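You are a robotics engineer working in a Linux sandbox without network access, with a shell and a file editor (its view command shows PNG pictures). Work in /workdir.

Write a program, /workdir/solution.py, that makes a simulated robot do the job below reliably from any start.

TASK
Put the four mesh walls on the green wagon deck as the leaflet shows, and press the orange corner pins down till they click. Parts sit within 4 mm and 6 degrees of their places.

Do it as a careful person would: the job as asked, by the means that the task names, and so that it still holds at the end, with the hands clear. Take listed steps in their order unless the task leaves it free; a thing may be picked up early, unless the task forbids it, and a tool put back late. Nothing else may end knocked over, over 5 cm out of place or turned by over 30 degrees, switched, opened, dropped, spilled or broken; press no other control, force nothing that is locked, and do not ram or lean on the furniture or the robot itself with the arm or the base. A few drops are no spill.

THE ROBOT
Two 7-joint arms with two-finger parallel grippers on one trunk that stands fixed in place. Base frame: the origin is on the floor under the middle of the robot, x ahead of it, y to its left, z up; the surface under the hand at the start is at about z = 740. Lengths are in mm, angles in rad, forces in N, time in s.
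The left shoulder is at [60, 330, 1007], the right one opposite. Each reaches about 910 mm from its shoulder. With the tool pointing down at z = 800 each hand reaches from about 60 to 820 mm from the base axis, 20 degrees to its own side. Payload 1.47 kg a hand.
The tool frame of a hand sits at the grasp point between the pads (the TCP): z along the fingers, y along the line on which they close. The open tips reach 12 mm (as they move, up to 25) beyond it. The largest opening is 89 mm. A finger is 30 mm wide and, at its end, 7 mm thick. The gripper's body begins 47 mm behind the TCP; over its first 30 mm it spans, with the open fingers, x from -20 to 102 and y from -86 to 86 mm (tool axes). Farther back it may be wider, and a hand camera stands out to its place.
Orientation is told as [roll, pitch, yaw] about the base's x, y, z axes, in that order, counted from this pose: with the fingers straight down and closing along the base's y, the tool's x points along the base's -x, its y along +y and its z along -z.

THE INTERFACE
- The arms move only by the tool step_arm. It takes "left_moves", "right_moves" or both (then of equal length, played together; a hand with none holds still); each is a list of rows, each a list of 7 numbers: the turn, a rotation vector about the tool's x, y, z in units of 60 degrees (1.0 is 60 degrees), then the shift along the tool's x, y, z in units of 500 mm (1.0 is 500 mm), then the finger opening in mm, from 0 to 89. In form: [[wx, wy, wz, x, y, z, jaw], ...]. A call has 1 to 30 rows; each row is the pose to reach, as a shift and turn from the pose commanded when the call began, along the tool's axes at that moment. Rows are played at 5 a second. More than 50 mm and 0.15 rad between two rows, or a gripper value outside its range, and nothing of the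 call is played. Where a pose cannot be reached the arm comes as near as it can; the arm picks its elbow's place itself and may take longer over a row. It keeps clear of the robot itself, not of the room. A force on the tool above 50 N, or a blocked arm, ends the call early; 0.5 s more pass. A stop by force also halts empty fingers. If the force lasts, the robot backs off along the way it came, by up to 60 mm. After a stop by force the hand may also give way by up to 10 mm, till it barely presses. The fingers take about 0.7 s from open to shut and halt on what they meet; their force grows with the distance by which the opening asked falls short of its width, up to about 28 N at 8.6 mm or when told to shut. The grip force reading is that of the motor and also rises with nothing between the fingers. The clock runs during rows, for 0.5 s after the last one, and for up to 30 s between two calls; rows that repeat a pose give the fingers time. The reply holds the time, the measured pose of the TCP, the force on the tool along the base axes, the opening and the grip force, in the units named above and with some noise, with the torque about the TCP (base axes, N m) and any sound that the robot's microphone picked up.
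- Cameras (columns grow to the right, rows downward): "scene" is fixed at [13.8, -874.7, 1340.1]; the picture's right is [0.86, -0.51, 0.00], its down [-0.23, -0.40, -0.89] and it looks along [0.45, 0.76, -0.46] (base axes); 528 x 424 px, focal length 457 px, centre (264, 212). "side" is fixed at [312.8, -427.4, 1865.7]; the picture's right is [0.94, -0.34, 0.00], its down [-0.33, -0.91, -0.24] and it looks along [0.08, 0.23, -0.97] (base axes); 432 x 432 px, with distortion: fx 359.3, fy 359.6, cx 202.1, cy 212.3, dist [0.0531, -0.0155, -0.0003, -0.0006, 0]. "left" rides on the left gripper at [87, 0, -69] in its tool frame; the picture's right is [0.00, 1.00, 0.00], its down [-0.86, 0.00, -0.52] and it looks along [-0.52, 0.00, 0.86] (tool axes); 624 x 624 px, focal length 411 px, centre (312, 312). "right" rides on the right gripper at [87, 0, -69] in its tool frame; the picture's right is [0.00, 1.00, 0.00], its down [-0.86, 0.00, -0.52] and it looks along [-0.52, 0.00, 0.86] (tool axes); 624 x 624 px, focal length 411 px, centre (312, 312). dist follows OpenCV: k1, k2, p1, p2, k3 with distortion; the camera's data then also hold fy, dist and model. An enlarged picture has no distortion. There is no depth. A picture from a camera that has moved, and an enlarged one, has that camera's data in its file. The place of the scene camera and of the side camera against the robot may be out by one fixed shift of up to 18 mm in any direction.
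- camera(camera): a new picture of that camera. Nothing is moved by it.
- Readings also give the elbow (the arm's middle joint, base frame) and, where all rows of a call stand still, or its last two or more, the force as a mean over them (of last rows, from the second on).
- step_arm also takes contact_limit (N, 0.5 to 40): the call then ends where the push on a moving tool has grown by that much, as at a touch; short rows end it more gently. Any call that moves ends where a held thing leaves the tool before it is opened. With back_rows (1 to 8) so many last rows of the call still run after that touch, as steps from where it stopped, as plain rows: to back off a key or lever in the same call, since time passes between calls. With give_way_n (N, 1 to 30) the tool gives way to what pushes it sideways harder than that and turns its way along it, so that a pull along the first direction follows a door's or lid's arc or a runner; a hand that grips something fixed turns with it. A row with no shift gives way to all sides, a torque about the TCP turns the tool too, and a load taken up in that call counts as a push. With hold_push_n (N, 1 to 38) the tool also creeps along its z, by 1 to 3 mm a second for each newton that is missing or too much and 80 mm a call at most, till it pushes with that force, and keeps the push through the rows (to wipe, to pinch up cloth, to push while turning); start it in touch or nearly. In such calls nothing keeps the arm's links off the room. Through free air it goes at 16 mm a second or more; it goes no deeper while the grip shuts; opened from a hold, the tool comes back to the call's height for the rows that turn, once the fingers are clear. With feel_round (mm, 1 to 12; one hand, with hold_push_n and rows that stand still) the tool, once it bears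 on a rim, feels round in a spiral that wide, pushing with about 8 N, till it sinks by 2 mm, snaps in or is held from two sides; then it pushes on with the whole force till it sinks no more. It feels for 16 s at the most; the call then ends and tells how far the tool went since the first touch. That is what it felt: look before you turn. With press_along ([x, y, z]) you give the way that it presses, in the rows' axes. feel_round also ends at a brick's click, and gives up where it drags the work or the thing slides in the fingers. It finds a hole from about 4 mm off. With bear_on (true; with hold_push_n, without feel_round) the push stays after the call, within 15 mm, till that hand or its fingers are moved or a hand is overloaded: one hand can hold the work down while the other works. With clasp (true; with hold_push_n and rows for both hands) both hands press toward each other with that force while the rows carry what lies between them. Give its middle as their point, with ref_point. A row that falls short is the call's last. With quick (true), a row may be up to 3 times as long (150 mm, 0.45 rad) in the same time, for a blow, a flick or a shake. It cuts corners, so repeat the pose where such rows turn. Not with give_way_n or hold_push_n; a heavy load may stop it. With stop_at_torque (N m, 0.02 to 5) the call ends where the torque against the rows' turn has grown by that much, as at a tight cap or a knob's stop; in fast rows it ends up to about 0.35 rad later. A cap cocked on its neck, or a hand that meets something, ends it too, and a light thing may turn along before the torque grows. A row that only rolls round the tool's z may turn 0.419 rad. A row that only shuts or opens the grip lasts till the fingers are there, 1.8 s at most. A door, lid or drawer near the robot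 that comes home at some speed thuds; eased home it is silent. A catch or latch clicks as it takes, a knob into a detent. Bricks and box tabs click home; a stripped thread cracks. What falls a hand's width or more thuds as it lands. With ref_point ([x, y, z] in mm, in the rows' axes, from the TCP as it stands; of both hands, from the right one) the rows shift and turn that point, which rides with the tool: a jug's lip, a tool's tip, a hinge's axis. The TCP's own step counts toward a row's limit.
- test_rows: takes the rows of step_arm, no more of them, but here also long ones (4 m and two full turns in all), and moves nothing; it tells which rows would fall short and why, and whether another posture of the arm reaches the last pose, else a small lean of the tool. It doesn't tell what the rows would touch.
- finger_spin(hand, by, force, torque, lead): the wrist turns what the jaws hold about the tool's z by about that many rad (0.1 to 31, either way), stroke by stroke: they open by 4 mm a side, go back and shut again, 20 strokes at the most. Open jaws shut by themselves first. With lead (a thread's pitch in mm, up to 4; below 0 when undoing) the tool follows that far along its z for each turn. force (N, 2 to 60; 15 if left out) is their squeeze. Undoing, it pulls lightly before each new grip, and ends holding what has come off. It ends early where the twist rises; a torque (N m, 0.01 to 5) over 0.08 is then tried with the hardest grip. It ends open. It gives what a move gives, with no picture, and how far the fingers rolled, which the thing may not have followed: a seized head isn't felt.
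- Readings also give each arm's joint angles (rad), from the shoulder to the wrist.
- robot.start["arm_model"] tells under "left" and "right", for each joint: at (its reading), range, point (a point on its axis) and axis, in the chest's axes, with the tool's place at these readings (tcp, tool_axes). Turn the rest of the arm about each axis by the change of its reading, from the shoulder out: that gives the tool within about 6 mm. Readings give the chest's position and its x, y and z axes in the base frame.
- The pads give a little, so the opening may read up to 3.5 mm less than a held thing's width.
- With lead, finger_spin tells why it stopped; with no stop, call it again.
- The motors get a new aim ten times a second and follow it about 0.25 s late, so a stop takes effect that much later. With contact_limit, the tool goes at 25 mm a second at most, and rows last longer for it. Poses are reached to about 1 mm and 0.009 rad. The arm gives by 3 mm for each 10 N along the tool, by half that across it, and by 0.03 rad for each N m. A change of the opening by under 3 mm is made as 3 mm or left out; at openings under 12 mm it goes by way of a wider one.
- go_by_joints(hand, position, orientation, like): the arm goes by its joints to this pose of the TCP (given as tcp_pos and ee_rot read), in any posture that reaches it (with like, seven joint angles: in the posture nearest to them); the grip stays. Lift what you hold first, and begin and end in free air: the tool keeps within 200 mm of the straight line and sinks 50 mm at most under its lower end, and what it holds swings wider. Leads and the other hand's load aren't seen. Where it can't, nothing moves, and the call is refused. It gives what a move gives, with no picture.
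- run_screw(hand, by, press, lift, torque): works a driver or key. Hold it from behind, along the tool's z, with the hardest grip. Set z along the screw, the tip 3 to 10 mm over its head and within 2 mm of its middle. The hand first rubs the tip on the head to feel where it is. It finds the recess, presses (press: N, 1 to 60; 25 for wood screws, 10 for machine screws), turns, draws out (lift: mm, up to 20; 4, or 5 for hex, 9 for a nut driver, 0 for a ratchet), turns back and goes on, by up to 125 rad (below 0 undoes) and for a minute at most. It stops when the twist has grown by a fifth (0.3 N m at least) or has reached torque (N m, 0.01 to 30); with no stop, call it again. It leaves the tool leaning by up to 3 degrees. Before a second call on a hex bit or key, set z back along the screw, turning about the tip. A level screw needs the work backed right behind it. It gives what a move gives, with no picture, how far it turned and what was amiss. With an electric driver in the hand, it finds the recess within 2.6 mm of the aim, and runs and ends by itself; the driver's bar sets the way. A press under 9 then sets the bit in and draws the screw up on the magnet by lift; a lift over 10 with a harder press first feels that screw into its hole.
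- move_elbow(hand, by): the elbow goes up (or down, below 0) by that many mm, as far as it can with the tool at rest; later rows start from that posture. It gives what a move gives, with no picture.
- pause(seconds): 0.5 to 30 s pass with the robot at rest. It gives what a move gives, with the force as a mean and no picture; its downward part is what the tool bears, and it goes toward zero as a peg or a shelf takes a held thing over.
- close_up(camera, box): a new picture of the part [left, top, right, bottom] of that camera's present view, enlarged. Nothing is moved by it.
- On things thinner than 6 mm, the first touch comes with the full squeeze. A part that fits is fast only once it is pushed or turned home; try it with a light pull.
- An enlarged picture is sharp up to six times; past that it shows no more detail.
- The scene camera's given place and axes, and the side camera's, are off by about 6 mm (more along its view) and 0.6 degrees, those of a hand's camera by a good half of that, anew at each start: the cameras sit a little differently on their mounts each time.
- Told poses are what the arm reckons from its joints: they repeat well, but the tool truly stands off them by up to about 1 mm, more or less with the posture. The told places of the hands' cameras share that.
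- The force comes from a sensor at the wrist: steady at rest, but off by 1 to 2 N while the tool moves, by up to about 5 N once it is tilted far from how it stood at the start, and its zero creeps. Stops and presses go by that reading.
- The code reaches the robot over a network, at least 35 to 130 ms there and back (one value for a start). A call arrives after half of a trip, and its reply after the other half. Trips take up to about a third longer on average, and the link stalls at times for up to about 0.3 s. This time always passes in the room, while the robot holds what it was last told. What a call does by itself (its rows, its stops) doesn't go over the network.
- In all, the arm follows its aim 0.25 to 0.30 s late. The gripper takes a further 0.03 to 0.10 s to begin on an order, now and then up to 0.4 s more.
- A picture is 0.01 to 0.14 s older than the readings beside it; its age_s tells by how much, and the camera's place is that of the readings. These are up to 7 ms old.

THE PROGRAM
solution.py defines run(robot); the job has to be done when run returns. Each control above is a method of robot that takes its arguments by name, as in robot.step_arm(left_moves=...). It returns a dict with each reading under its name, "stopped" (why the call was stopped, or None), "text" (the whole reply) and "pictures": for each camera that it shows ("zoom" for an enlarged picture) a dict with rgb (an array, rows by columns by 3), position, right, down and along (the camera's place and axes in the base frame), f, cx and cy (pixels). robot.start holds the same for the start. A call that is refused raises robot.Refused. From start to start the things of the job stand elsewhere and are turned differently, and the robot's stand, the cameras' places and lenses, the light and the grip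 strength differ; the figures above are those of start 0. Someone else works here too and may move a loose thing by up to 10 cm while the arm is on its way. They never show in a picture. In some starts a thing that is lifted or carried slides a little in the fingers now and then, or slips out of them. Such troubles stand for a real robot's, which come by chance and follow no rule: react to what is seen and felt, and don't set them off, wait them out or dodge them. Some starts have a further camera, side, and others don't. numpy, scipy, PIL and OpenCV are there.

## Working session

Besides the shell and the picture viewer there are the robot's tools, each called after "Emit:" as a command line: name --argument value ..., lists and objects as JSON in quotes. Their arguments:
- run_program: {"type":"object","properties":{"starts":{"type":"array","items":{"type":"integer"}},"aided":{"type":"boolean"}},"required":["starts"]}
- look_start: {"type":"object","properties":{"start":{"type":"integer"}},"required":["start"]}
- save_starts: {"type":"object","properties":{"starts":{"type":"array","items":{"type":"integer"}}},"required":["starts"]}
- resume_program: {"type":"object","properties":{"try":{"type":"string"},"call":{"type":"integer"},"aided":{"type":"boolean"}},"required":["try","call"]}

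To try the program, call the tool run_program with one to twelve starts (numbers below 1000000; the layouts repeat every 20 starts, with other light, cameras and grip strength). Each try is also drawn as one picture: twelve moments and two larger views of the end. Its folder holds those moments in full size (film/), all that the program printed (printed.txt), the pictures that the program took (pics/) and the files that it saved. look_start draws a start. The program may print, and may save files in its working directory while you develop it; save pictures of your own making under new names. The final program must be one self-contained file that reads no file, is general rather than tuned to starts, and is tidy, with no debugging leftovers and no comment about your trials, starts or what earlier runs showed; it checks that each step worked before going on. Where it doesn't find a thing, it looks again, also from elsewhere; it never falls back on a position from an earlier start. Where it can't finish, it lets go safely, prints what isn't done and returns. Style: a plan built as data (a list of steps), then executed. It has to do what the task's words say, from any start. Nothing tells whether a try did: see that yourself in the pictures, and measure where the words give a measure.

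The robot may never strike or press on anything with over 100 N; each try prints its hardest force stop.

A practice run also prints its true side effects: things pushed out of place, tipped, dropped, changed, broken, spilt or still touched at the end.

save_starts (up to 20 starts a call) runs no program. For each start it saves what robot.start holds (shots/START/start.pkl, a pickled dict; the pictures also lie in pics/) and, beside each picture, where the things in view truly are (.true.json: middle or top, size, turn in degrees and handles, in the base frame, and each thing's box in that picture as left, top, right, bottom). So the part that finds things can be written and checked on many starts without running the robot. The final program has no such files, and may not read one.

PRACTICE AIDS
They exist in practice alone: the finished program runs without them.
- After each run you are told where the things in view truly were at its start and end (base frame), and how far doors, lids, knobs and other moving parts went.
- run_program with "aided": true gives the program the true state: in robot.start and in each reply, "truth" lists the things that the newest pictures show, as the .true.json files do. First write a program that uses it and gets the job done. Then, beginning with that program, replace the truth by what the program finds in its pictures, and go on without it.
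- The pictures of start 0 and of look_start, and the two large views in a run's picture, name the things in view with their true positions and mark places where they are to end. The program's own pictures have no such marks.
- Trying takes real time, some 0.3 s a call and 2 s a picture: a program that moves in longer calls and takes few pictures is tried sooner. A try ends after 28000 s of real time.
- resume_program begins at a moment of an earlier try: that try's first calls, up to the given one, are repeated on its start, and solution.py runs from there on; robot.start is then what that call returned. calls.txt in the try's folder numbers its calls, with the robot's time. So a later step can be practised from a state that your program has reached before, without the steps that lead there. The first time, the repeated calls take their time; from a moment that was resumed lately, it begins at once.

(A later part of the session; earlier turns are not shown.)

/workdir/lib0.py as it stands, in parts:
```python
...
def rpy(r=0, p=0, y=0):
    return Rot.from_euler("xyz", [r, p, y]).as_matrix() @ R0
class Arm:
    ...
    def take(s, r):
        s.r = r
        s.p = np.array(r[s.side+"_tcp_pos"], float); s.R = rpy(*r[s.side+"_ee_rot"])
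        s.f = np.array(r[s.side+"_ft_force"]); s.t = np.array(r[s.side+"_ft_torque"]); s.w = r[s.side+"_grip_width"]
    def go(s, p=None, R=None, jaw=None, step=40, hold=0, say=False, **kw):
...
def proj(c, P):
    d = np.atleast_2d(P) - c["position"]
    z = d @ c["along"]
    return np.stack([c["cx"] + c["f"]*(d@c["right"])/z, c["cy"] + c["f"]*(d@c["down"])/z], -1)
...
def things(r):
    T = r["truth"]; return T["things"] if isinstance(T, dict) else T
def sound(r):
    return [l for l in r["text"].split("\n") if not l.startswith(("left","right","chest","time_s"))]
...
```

```bash
cd /workdir
cat > collect_body.py <<'EOF'
_LOG=open("log.txt","w")
_print=print
def print(*a): _print(*a, file=_LOG, flush=True)
DATA=[]
def run(robot):
    try: job(robot)
    except StopIteration: print("LOST")
    finally: pickle.dump(DATA, open("data.pkl","wb"))
def job(robot):
    T = things(robot.start)
    D = np.array([t for t in T if t["name"]=="wagon deck"][0]["centre"]); D[2]=772
    A = {1: Arm(robot,"left"), -1: Arm(robot,"right")}
    DATA.append(dict(tag="D", D=D))
    def home(s): return np.array([380, s*520, 1100.])
    def snap(a, tag, box=None):
        r = robot.camera(camera=a.side) if box is None else robot.close_up(camera=a.side, box=box)
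        pic = r["pictures"][a.side if box is None else "zoom"]
        DATA.append(dict(tag=tag, side=a.side, pic=pic, tcp=a.p.copy(), R=a.R.copy(), truth=things(r), q=a.r.get(a.side+"_joint angles")))
        return pic
    def zoomat(a, tag, P, half):
        c = dict(position=a.p+a.R@[87,0,-69.], right=a.R@[0,1,0.], down=a.R@[-0.8558,0,-0.5172], along=a.R@[-0.5172,0,0.8558], f=411.4, cx=312, cy=312)
        u,v = np.clip(proj(c,P)[0], half, 624-half)
        return snap(a, tag, [int(u-half),int(v-half),int(u+half),int(v+half)])
    order = [1,-1] if A[1].p[1] > -A[-1].p[1] else [-1,1]
    for s in order:
        a = A[s]
        r = robot.go_by_joints(hand=a.side, position=home(s).tolist(), orientation=[0,0,float(np.pi)], like=[-0.5,-.4,0,2.1,0,1.43,-0.5])
        a.take(r); a.cp, a.cR = home(s), rpy(0,0,np.pi)
    def view(a, cam, yaw, lean=0.0, roll=0.0):
        R = rpy(0,0,yaw) @ Rot.from_euler("yx",[lean,roll]).as_matrix()
        a.go(np.array(cam)-R@[87,0,-69.], R, hold=1)
        print("view", a.side, (a.p-a.cp).round(1), a.r[a.side+"_joint angles"], a.r["time_s"])
    for s in (1,-1):
        a = A[s]
        view(a, D+[150,s*290,390], np.pi); snap(a,"survey")
        view(a, D+[60,s*230,390], np.pi+s*np.pi/2); snap(a,"survey")
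        view(a, D+[-10,s*130,300], np.pi+s*np.pi/2, 0.25); snap(a,"survey")
        view(a, D+[130,0,320], np.pi); snap(a,"survey")
        view(a, D+[-20,s*30,360], np.pi, 0.45); snap(a,"survey")
        view(a, D+[40,-s*60,400], np.pi-s*np.pi/2); snap(a,"survey")
        a.go(home(s), rpy(0,0,np.pi))
    def settle(a, p, R):
        a.go(p, hold=1)
        for k in range(2): a.go(a.cp + (p - a.p)*[1,1,0], R @ a.R.T @ a.cR, hold=1)
        return a.cp - p
    def alive(a, tag):
        if a.w < 5: print("lost at", tag, a.r["time_s"], a.p); raise StopIteration
    def wall(s, name, src, dst, yaw):
        a = A[s]; R = rpy(0,0,yaw); ex = R[:,0]; half = 115 if name[0]=="s" else 200; ez = 76 if name[0]=="s" else 98
        src = D+src; dst = D+dst
        a.jaw = 89
        view(a, dst+ex*(half-40)+[0,0,330], yaw); snap(a,"place")
        for e in (-1,1):
            view(a, src+ex*(e*half+25)+[0,0,300], yaw); zoomat(a,"eye_"+name[0], src+ex*e*half+[0,0,ez], 78)
        a.go([*src[:2], 990], R, jaw=40)
        a.go([*src[:2], 862], hold=1)
        a.go(jaw=0, hold=3)
        a.go([*src[:2], 890], step=12); alive(a,"lift")
        a.go([*src[:2], 1040]); alive(a,"high"); snap(a,"bar_high")
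        a.go([*dst[:2], 1040]); alive(a,"over")
        off = settle(a, np.array([*dst[:2], 905]), R); alive(a,"low"); snap(a,"bar_low")
        r = a.go(np.array([*dst[:2], 858])+off, step=5, contact_limit=8); snap(a,"bar_in")
        a.go(jaw=40, hold=2)
        a.go([*a.cp[:2], 1040])
        a.go(home(s), rpy(0,0,np.pi))
    def pin(s, src, dst):
        a = A[s]; src = D+src; dst = D+dst; R1 = rpy(0,0,np.pi+s*np.pi/2); ex = R1[:,0]
        a.jaw = 89
        view(a, dst+ex*25+[0,0,300], np.pi+s*np.pi/2); zoomat(a,"eye_c", dst+[0,0,100], 78)
        view(a, src+ex*25+[0,0,300], np.pi+s*np.pi/2); zoomat(a,"head", src+[0,0,100], 78)
        a.go([*src[:2], 990], jaw=45)
        a.go([*src[:2], 877], hold=1)
        a.go(jaw=0, hold=3)
        a.go([*src[:2], 930], step=12); alive(a,"plift")
        a.go([*src[:2], 1050]); alive(a,"phigh")
        snap(a,"pin_high",[172,215,452,495])
        a.go([*dst[:2], 1050]); alive(a,"pover")
        off = settle(a, np.array([*dst[:2], 1025]), R1); alive(a,"plow")
        snap(a,"pin_low",[162,200,462,500]); snap(a,"pin_tip",[252,190,372,310])
        r = a.go(np.array([*dst[:2], 935])+off, step=5, contact_limit=3); print("drag at", a.p-dst, a.f, a.r[a.side+"_joint angles"])
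        snap(a,"pin_in",[162,200,462,500])
        a.go(jaw=45, hold=2)
        a.go([*a.cp[:2], 1000]); snap(a,"pin_free"); a.go(jaw=0, hold=1)
        a.go([*a.cp[:2], 950], step=5, contact_limit=3)
        fs = []
        for k in range(22):
            e = dst[:2] - a.p[:2] if a.p[2] > 931 else 0.4*a.f[:2]
            r = a.go([*(a.cp[:2]+e), a.cp[2]-6], R1 @ a.R.T @ a.cR, hold=1); fs.append(int(a.f[2]))
            if "heard" in r["text"] or a.f[2] > 38 or r["stopped"]: break
        print("  ", fs, sound(r), a.p-dst)
        a.go([*a.cp[:2], 1030], R1)
    for s in (1,-1): wall(s, "short mesh end", [-5,s*285,0], [0,s*200,0], np.pi)
    s = 1 if D[1] < 0 else -1
    wall(s, "long mesh side", [177,s*220,0], [-115,0,0], np.pi-s*np.pi/2)
    wall(-s, "long mesh side", [177,-s*220,0], [115,0,0], np.pi+s*np.pi/2)
    for s in (1,-1):
        pin(s, [-66,s*365,0], [-115,s*200,0])
        pin(s, [24,s*365,0], [115,s*200,0])
        A[s].jaw=89
        view(A[s], D+[130,s*100,380], np.pi); snap(A[s],"end")
        A[s].go(home(s))
EOF
cat lib0.py collect_body.py > solution.py
```

```text
(no output)
```

Emit:
run_program --starts '[1,6,14,18,29,31]' --aided true

```text
start 1: the program ran to its end; ended at 59 s after 39 calls; force stops 0; side effects: none; picture: runs/011_start1/film.png
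truly, at the start (base frame, mm): short mesh end middle [419.0, 185.0, 811.0], turned 0.0 degrees; long mesh side middle [601.0, 120.0, 811.0], turned -90.0 degrees; short mesh end middle [419.0, -385.0, 811.0], turned 0.0 degrees; long mesh side middle [601.0, -320.0, 811.0], turned -90.0 degrees; corner pin middle [358.0, 265.0, 819.0], turned -90.0 degrees; corner pin middle [448.0, 265.0, 819.0], turned -90.0 degrees; corner pin middle [358.0, -465.0, 819.0], turned -90.0 degrees; corner pin middle [448.0, -465.0, 819.0], turned -90.0 degrees; wagon deck middle [424.0, -100.0, 762.0], turned -90.0 degrees; wagon bed kit board middle [453.0, -100.0, 768.0], turned -90.0 degrees
truly, at the end (base frame, mm): short mesh end middle [419.0, 185.0, 812.0], turned 0.0 degrees; long mesh side middle [601.0, 120.0, 811.0], turned -90.0 degrees; short mesh end middle [419.0, -385.0, 811.0], turned 0.0 degrees; long mesh side middle [601.0, -320.0, 811.0], turned -90.0 degrees; corner pin middle [358.0, 265.0, 819.0], turned -90.0 degrees; corner pin middle [448.0, 265.0, 819.0], turned -90.0 degrees; corner pin middle [358.0, -465.0, 819.0], turned -90.0 degrees; corner pin middle [448.0, -465.0, 819.0], turned -90.0 degrees; wagon deck middle [424.0, -100.0, 762.0], turned -90.0 degrees; wagon bed kit board middle [453.0, -100.0, 768.0], turned -90.0 degrees

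start 6: the program ran to its end; ended at 62 s after 39 calls; force stops 0; side effects: none; picture: runs/011_start6/film.png
truly, at the start (base frame, mm): short mesh end middle [369.0, 385.0, 811.0], turned 0.0 degrees; long mesh side middle [551.0, 320.0, 811.0], turned -90.0 degrees; short mesh end middle [369.0, -185.0, 811.0], turned 0.0 degrees; long mesh side middle [551.0, -120.0, 811.0], turned -90.0 degrees; corner pin middle [308.0, 465.0, 819.0], turned -90.0 degrees; corner pin middle [398.0, 465.0, 819.0], turned -90.0 degrees; corner pin middle [308.0, -265.0, 819.0], turned -90.0 degrees; corner pin middle [398.0, -265.0, 819.0], turned -90.0 degrees; wagon deck middle [374.0, 100.0, 762.0], turned -90.0 degrees; wagon bed kit board middle [403.0, 100.0, 768.0], turned -90.0 degrees
truly, at the end (base frame, mm): short mesh end middle [369.0, 384.0, 812.0], turned 0.0 degrees; long mesh side middle [551.0, 320.0, 811.0], turned -90.0 degrees; short mesh end middle [369.0, -185.0, 811.0], turned 0.0 degrees; long mesh side middle [551.0, -120.0, 811.0], turned -90.0 degrees; corner pin middle [308.0, 465.0, 819.0], turned -90.0 degrees; corner pin middle [398.0, 465.0, 819.0], turned -90.0 degrees; corner pin middle [308.0, -265.0, 819.0], turned -90.0 degrees; corner pin middle [398.0, -265.0, 819.0], turned -90.0 degrees; wagon deck middle [374.0, 100.0, 762.0], turned -90.0 degrees; wagon bed kit board middle [403.0, 100.0, 768.0], turned -90.0 degrees

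start 14: the program ran to its end; ended at 352 s after 268 calls; force stops 0; side effects: none; picture: runs/011_start14/film.png
truly, at the start (base frame, mm): short mesh end middle [469.0, 335.0, 811.0], turned 0.0 degrees; long mesh side middle [651.0, 270.0, 811.0], turned -90.0 degrees; short mesh end middle [469.0, -235.0, 811.0], turned 0.0 degrees; long mesh side middle [651.0, -170.0, 811.0], turned -90.0 degrees; corner pin middle [408.0, 415.0, 819.0], turned -90.0 degrees; corner pin middle [498.0, 415.0, 819.0], turned -90.0 degrees; corner pin middle [408.0, -315.0, 819.0], turned -90.0 degrees; corner pin middle [498.0, -315.0, 819.0], turned -90.0 degrees; wagon deck middle [474.0, 50.0, 762.0], turned -90.0 degrees; wagon bed kit board middle [503.0, 50.0, 768.0], turned -90.0 degrees
truly, at the end (base frame, mm): short mesh end middle [474.0, 250.0, 813.0], turned 0.0 degrees; long mesh side middle [589.0, 51.0, 814.0], turned -90.0 degrees; short mesh end middle [475.0, -150.0, 813.0], turned 0.0 degrees; long mesh side middle [359.0, 51.0, 813.0], turned -90.0 degrees; corner pin middle [359.0, 250.0, 827.0], turned -91.0 degrees; corner pin middle [589.0, 250.0, 827.0], turned -90.0 degrees; corner pin middle [359.0, -150.0, 827.0], turned -81.0 degrees; corner pin middle [589.0, -150.0, 827.0], turned -90.0 degrees

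start 18: the program ran to its end; ended at 122 s after 83 calls; force stops 0; side effects: none; picture: runs/011_start18/film.png
truly, at the start (base frame, mm): short mesh end middle [369.0, 235.0, 811.0], turned 0.0 degrees; long mesh side middle [551.0, 170.0, 811.0], turned -90.0 degrees; short mesh end middle [369.0, -335.0, 811.0], turned 0.0 degrees; long mesh side middle [551.0, -270.0, 811.0], turned -90.0 degrees; corner pin middle [308.0, 315.0, 819.0], turned -90.0 degrees; corner pin middle [398.0, 315.0, 819.0], turned -90.0 degrees; corner pin middle [308.0, -415.0, 819.0], turned -90.0 degrees; corner pin middle [398.0, -415.0, 819.0], turned -90.0 degrees; wagon deck middle [374.0, -50.0, 762.0], turned -90.0 degrees; wagon bed kit board middle [403.0, -50.0, 768.0], turned -90.0 degrees
truly, at the end (base frame, mm): short mesh end middle [374.0, 150.0, 813.0], turned 0.0 degrees; long mesh side middle [548.0, 167.0, 820.0], turned -91.0 degrees; short mesh end middle [374.0, -250.0, 813.0], turned 0.0 degrees; long mesh side middle [551.0, -270.0, 811.0], turned -90.0 degrees; corner pin middle [308.0, 315.0, 819.0], turned -90.0 degrees; corner pin middle [398.0, 315.0, 819.0], turned -90.0 degrees; corner pin middle [308.0, -415.0, 819.0], turned -90.0 degrees; corner pin middle [398.0, -415.0, 819.0], turned -90.0 degrees; wagon deck middle [374.0, -50.0, 762.0], turned -90.0 degrees; wagon bed kit board middle [403.0, -50.0, 768.0], turned -90.0 degrees; wagon bed leaflet middle [846.0, -3.0, 873.0], turned -107.0 degrees

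start 29: the program ran to its end; ended at 347 s after 268 calls; force stops 0; side effects: none; picture: runs/011_start29/film.png
truly, at the start (base frame, mm): short mesh end middle [369.0, 185.0, 811.0], turned 0.0 degrees; long mesh side middle [551.0, 120.0, 811.0], turned -90.0 degrees; short mesh end middle [369.0, -385.0, 811.0], turned 0.0 degrees; long mesh side middle [551.0, -320.0, 811.0], turned -90.0 degrees; corner pin middle [308.0, 265.0, 819.0], turned -90.0 degrees; corner pin middle [398.0, 265.0, 819.0], turned -90.0 degrees; corner pin middle [308.0, -465.0, 819.0], turned -90.0 degrees; corner pin middle [398.0, -465.0, 819.0], turned -90.0 degrees; wagon deck middle [374.0, -100.0, 762.0], turned -90.0 degrees; wagon bed kit board middle [403.0, -100.0, 768.0], turned -90.0 degrees
truly, at the end (base frame, mm): short mesh end middle [374.0, 100.0, 813.0], turned 0.0 degrees; long mesh side middle [259.0, -100.0, 813.0], turned -90.0 degrees; short mesh end middle [375.0, -300.0, 813.0], turned 0.0 degrees; long mesh side middle [489.0, -100.0, 814.0], turned -90.0 degrees; corner pin middle [259.0, 100.0, 827.0], turned -89.0 degrees; corner pin middle [489.0, 100.0, 827.0], turned -89.0 degrees; corner pin middle [259.0, -300.0, 827.0], turned -90.0 degrees; corner pin middle [489.0, -300.0, 827.0], turned -90.0 degrees

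start 31: the program ran to its end; ended at 358 s after 267 calls; force stops 0; side effects: none; picture: runs/011_start31/film.png
truly, at the start (base frame, mm): short mesh end middle [369.0, 185.0, 811.0], turned 0.0 degrees; long mesh side middle [551.0, 120.0, 811.0], turned -90.0 degrees; short mesh end middle [369.0, -385.0, 811.0], turned 0.0 degrees; long mesh side middle [551.0, -320.0, 811.0], turned -90.0 degrees; corner pin middle [308.0, 265.0, 819.0], turned -90.0 degrees; corner pin middle [398.0, 265.0, 819.0], turned -90.0 degrees; corner pin middle [308.0, -465.0, 819.0], turned -90.0 degrees; corner pin middle [398.0, -465.0, 819.0], turned -90.0 degrees; wagon deck middle [374.0, -100.0, 762.0], turned -90.0 degrees; wagon bed kit board middle [403.0, -100.0, 768.0], turned -90.0 degrees
truly, at the end (base frame, mm): short mesh end middle [374.0, 100.0, 813.0], turned 0.0 degrees; long mesh side middle [259.0, -100.0, 813.0], turned -90.0 degrees; short mesh end middle [375.0, -300.0, 813.0], turned 0.0 degrees; long mesh side middle [489.0, -100.0, 814.0], turned -90.0 degrees; corner pin middle [259.0, 100.0, 827.0], turned -90.0 degrees; corner pin middle [489.0, 100.0, 827.0], turned -90.0 degrees; corner pin middle [259.0, -300.0, 827.0], turned -90.0 degrees; corner pin middle [489.0, -300.0, 827.0], turned -90.0 degrees
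```

```bash
cd /workdir; for d in runs/011_*; do echo $d; grep -v "^view" $d/log.txt | cut -c1-170; done; grep "^view" runs/011_start6/log.txt | head -14
```

```text
runs/011_start1
left t 58.9 want [ 419.  185. 1040.] err [-0.4 -0.6  0.3] rot [-0.002 -0.007 -0.002] f [-0.5  0.   0.2] [-0.02 -0.05  0.  ] w 0.0 stopped in row 4 (left hand): the held t
lost at high 58.9 [ 418.6  184.4 1040.3]
LOST
runs/011_start14
drag at [ -0.3  -0.6 176.8] [ 0.6 -0.1 -1.1] [-0.473, -0.689, 0.648, 2.576, 0.422, 1.178, 1.459]
   [7, 7, 16, 23, 14, 15, 15, 15, 15, 15, 15, 15, 23] ['heard: snap'] [  1.6  -0.3 145.4]
drag at [ -0.4  -0.8 176.8] [ 0.9 -0.2 -0.5] [-0.602, 0.323, 0.852, 1.81, -0.274, 1.121, 1.906]
   [6, 6, 13, 20, 15, 16, 15, 15, 16, 16, 15, 15, 17] ['heard: snap'] [  1.   -0.2 145.7]
drag at [  0.   -0.4 175.7] [ 0.4 -0.1 -5.3] [-0.682, -0.827, 1.016, 2.426, 0.7, 1.316, 1.501]
   [5, 10, 19, 14, 14, 14, 13, 13, 14, 13, 20, 18] ['heard: snap'] [ -0.5  -1.6 145.3]
drag at [ -0.2  -0.2 175. ] [ 0.4 -1.1 -3.5] [-1.909, -0.607, 1.979, 1.663, 0.583, 1.269, 1.515]
   [3, 9, 11, 11, 11, 11, 11, 11, 11, 11, 15, 14] ['heard: snap'] [ -0.5  -1.9 144.8]
runs/011_start18
left t 121.7 want [ 551.  170. 1040.] err [-0.1  0.7  2.8] rot [-0.009 -0.011  0.   ] f [0.4 0.3 0.4] [-0.03  0.07  0.01] w 0.0 stopped in row 4 (left hand): the held thi
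lost at high 121.7 [ 550.9  170.7 1042.8]
LOST
runs/011_start29
drag at [ -0.6   0.1 177. ] [ 0.3  0.1 -0.4] [-1.871, 0.609, 2.777, 2.606, -0.234, 1.121, 2.641]
   [7, 8, 15, 14, 14, 15, 14, 15, 14, 15, 14, 14, 24] ['heard: snap'] [  1.3  -0.2 145.4]
drag at [  0.1  -0.9 175.5] [ 0.1 -0.6 -3.2] [-1.918, -0.105, 2.388, 2.007, 0.082, 1.061, 2.009]
   [2, 9, 7, 8, 8, 8, 8, 8, 8, 8, 8, 15] ['heard: snap'] [  0.5  -0.2 145.7]
drag at [  0.6   0.8 177.9] [-0.2 -0.1  0.8] [-0.394, -1.133, 0.419, 2.822, 0.384, 1.429, 1.306]
   [9, 9, 16, 15, 15, 14, 15, 15, 15, 15, 14, 17, 25] ['heard: snap'] [  0.3   0.6 145.4]
drag at [  0.4   0.  177.1] [ 0.5 -0.4 -2.8] [-0.654, -0.14, 0.698, 2.211, 0.103, 1.044, 1.557]
   [4, 9, 16, 13, 13, 13, 13, 13, 13, 13, 13, 15] ['heard: snap'] [  0.5  -0.3 145.4]
runs/011_start31
drag at [ -0.3   0.  179.2] [ 0.2 -0.1  0. ] [-1.869, 0.613, 2.775, 2.601, -0.234, 1.129, 2.635]
   [8, 7, 14, 22, 15, 15, 16, 15, 15, 15, 15, 16, 24] ['heard: snap'] [  1.3  -0.7 145.5]
drag at [ -0.4   0.4 176.1] [-1.2 -0.4 -3.7] [-1.902, -0.098, 2.372, 2.014, 0.08, 1.056, 2.002]
   [3, 8, 10, 10, 9, 10, 10, 9, 10, 9, 11, 15] ['heard: snap'] [  0.2   0.2 145.6]
drag at [  0.3   0.9 179.2] [ 0.3  0.  -0.4] [-0.4, -1.154, 0.422, 2.826, 0.389, 1.433, 1.302]
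   [7, 8, 16, 13, 13, 13, 13, 13, 13, 13, 13, 13] ['heard: snap'] [  0.7   0.3 145.4]
drag at [ -0.7   0.9 175.4] [ 0.3  0.3 -2.9] [-0.665, -0.148, 0.712, 2.222, 0.106, 1.035, 1.562]
   [2, 8, 8, 7, 8, 8, 8, 8, 8, 8, 8, 15] ['heard: snap'] [  0.2   0.1 145.3]
runs/011_start6
left t 61.9 want [ 369.  385. 1040.] err [  0.5   0.1 -24.8] rot [ 0.    -0.004  0.002] f [ 0.7  0.1 -0.1] [0.   0.11 0.  ] w 0.0 stopped in row 4 (left hand): the held t
lost at high 61.9 [ 369.5  385.1 1015.2]
LOST
view left [ 0.1 -0.1 -0.1] [-0.375, -0.33, 0.176, 2.009, 0.059, 1.457, -0.213] 8.0
view left [ 0.3 -0.3  0.1] [-0.543, -0.401, 0.614, 1.99, 0.225, 1.491, 1.585] 11.6
view left [0.  0.3 0.2] [-0.463, -0.574, 0.929, 2.297, 0.222, 1.312, 1.866] 13.4
view left [0.3 0.5 0.1] [-0.148, -0.234, 0.651, 2.073, 0.152, 1.257, 0.447] 17.0
view left [ 0.   0.1 -0.3] [0.108, -1.045, 0.595, 2.649, 0.323, 1.049, 0.435] 18.8
view left [-0.2  0.7 -0.5] [0.34, -0.232, 0.154, 1.892, 0.037, 1.484, -1.086] 22.4
view right [-0.4  0.4  0.5] [-0.262, -0.304, 0.518, 1.944, 0.148, 1.463, 0.22] 28.5
view right [0.5 0.1 0.5] [-0.311, -0.033, 0.946, 1.7, 0.026, 1.461, 2.203] 32.2
view right [-0.2  0.4  0.2] [0.021, 0.33, 1.075, 1.738, -0.401, 1.487, 2.758] 34.0
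view right [-0.3  0.4 -0.2] [-0.052, 0.642, 1.321, 1.484, -0.62, 1.496, 1.267] 37.6
view right [ 0.   0.  -0.2] [-0.714, 0.387, 2.084, 2.087, -0.826, 1.276, 1.655] 39.4
view right [ 0.1  0.  -0.2] [-0.108, 0.771, 1.639, 1.318, -0.794, 1.799, -0.241] 43.0
view left [-0.7  0.1  0.2] [-0.07, -0.616, 0.129, 2.395, 0.077, 1.358, 0.021] 49.7
view left [-0.3  0.1 -0.7] [-0.164, -1.302, -0.119, 2.761, -0.113, 1.679, -0.206] 51.7
```

```bash
cd /workdir
cat > dsheet.py <<'EOF'
import sys,pickle
from PIL import Image, ImageDraw
out, cols, size, tags = sys.argv[1], int(sys.argv[2]), int(sys.argv[3]), sys.argv[4].split(',')
items=[]
for d in sys.argv[5:]:
    d,_,sl=d.partition(':')
    x=[(d[-7:],i,e) for i,e in enumerate(pickle.load(open(d+'/data.pkl','rb'))) if e['tag'] in tags]
    items+= x[slice(*[int(k) if k else None for k in sl.split(':')])] if sl else x
M = Image.new('RGB', (size*cols, size*((len(items)+cols-1)//cols)))
for k,(d,i,e) in enumerate(items):
    im=Image.fromarray(e['pic']['rgb']).resize((size,size),Image.LANCZOS)
    ImageDraw.Draw(im).text((3,3),f"{d} {i} {e['tag']}",fill=(255,255,0)); M.paste(im,(size*(k%cols),size*(k//cols)))
M.save(out,quality=92)
EOF
python3 dsheet.py v/a.jpg 6 320 eye_c,head,pin_high,pin_low,pin_tip,pin_in runs/011_start14:0:12 runs/011_start31:12:24
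```

```text
(no output)
```

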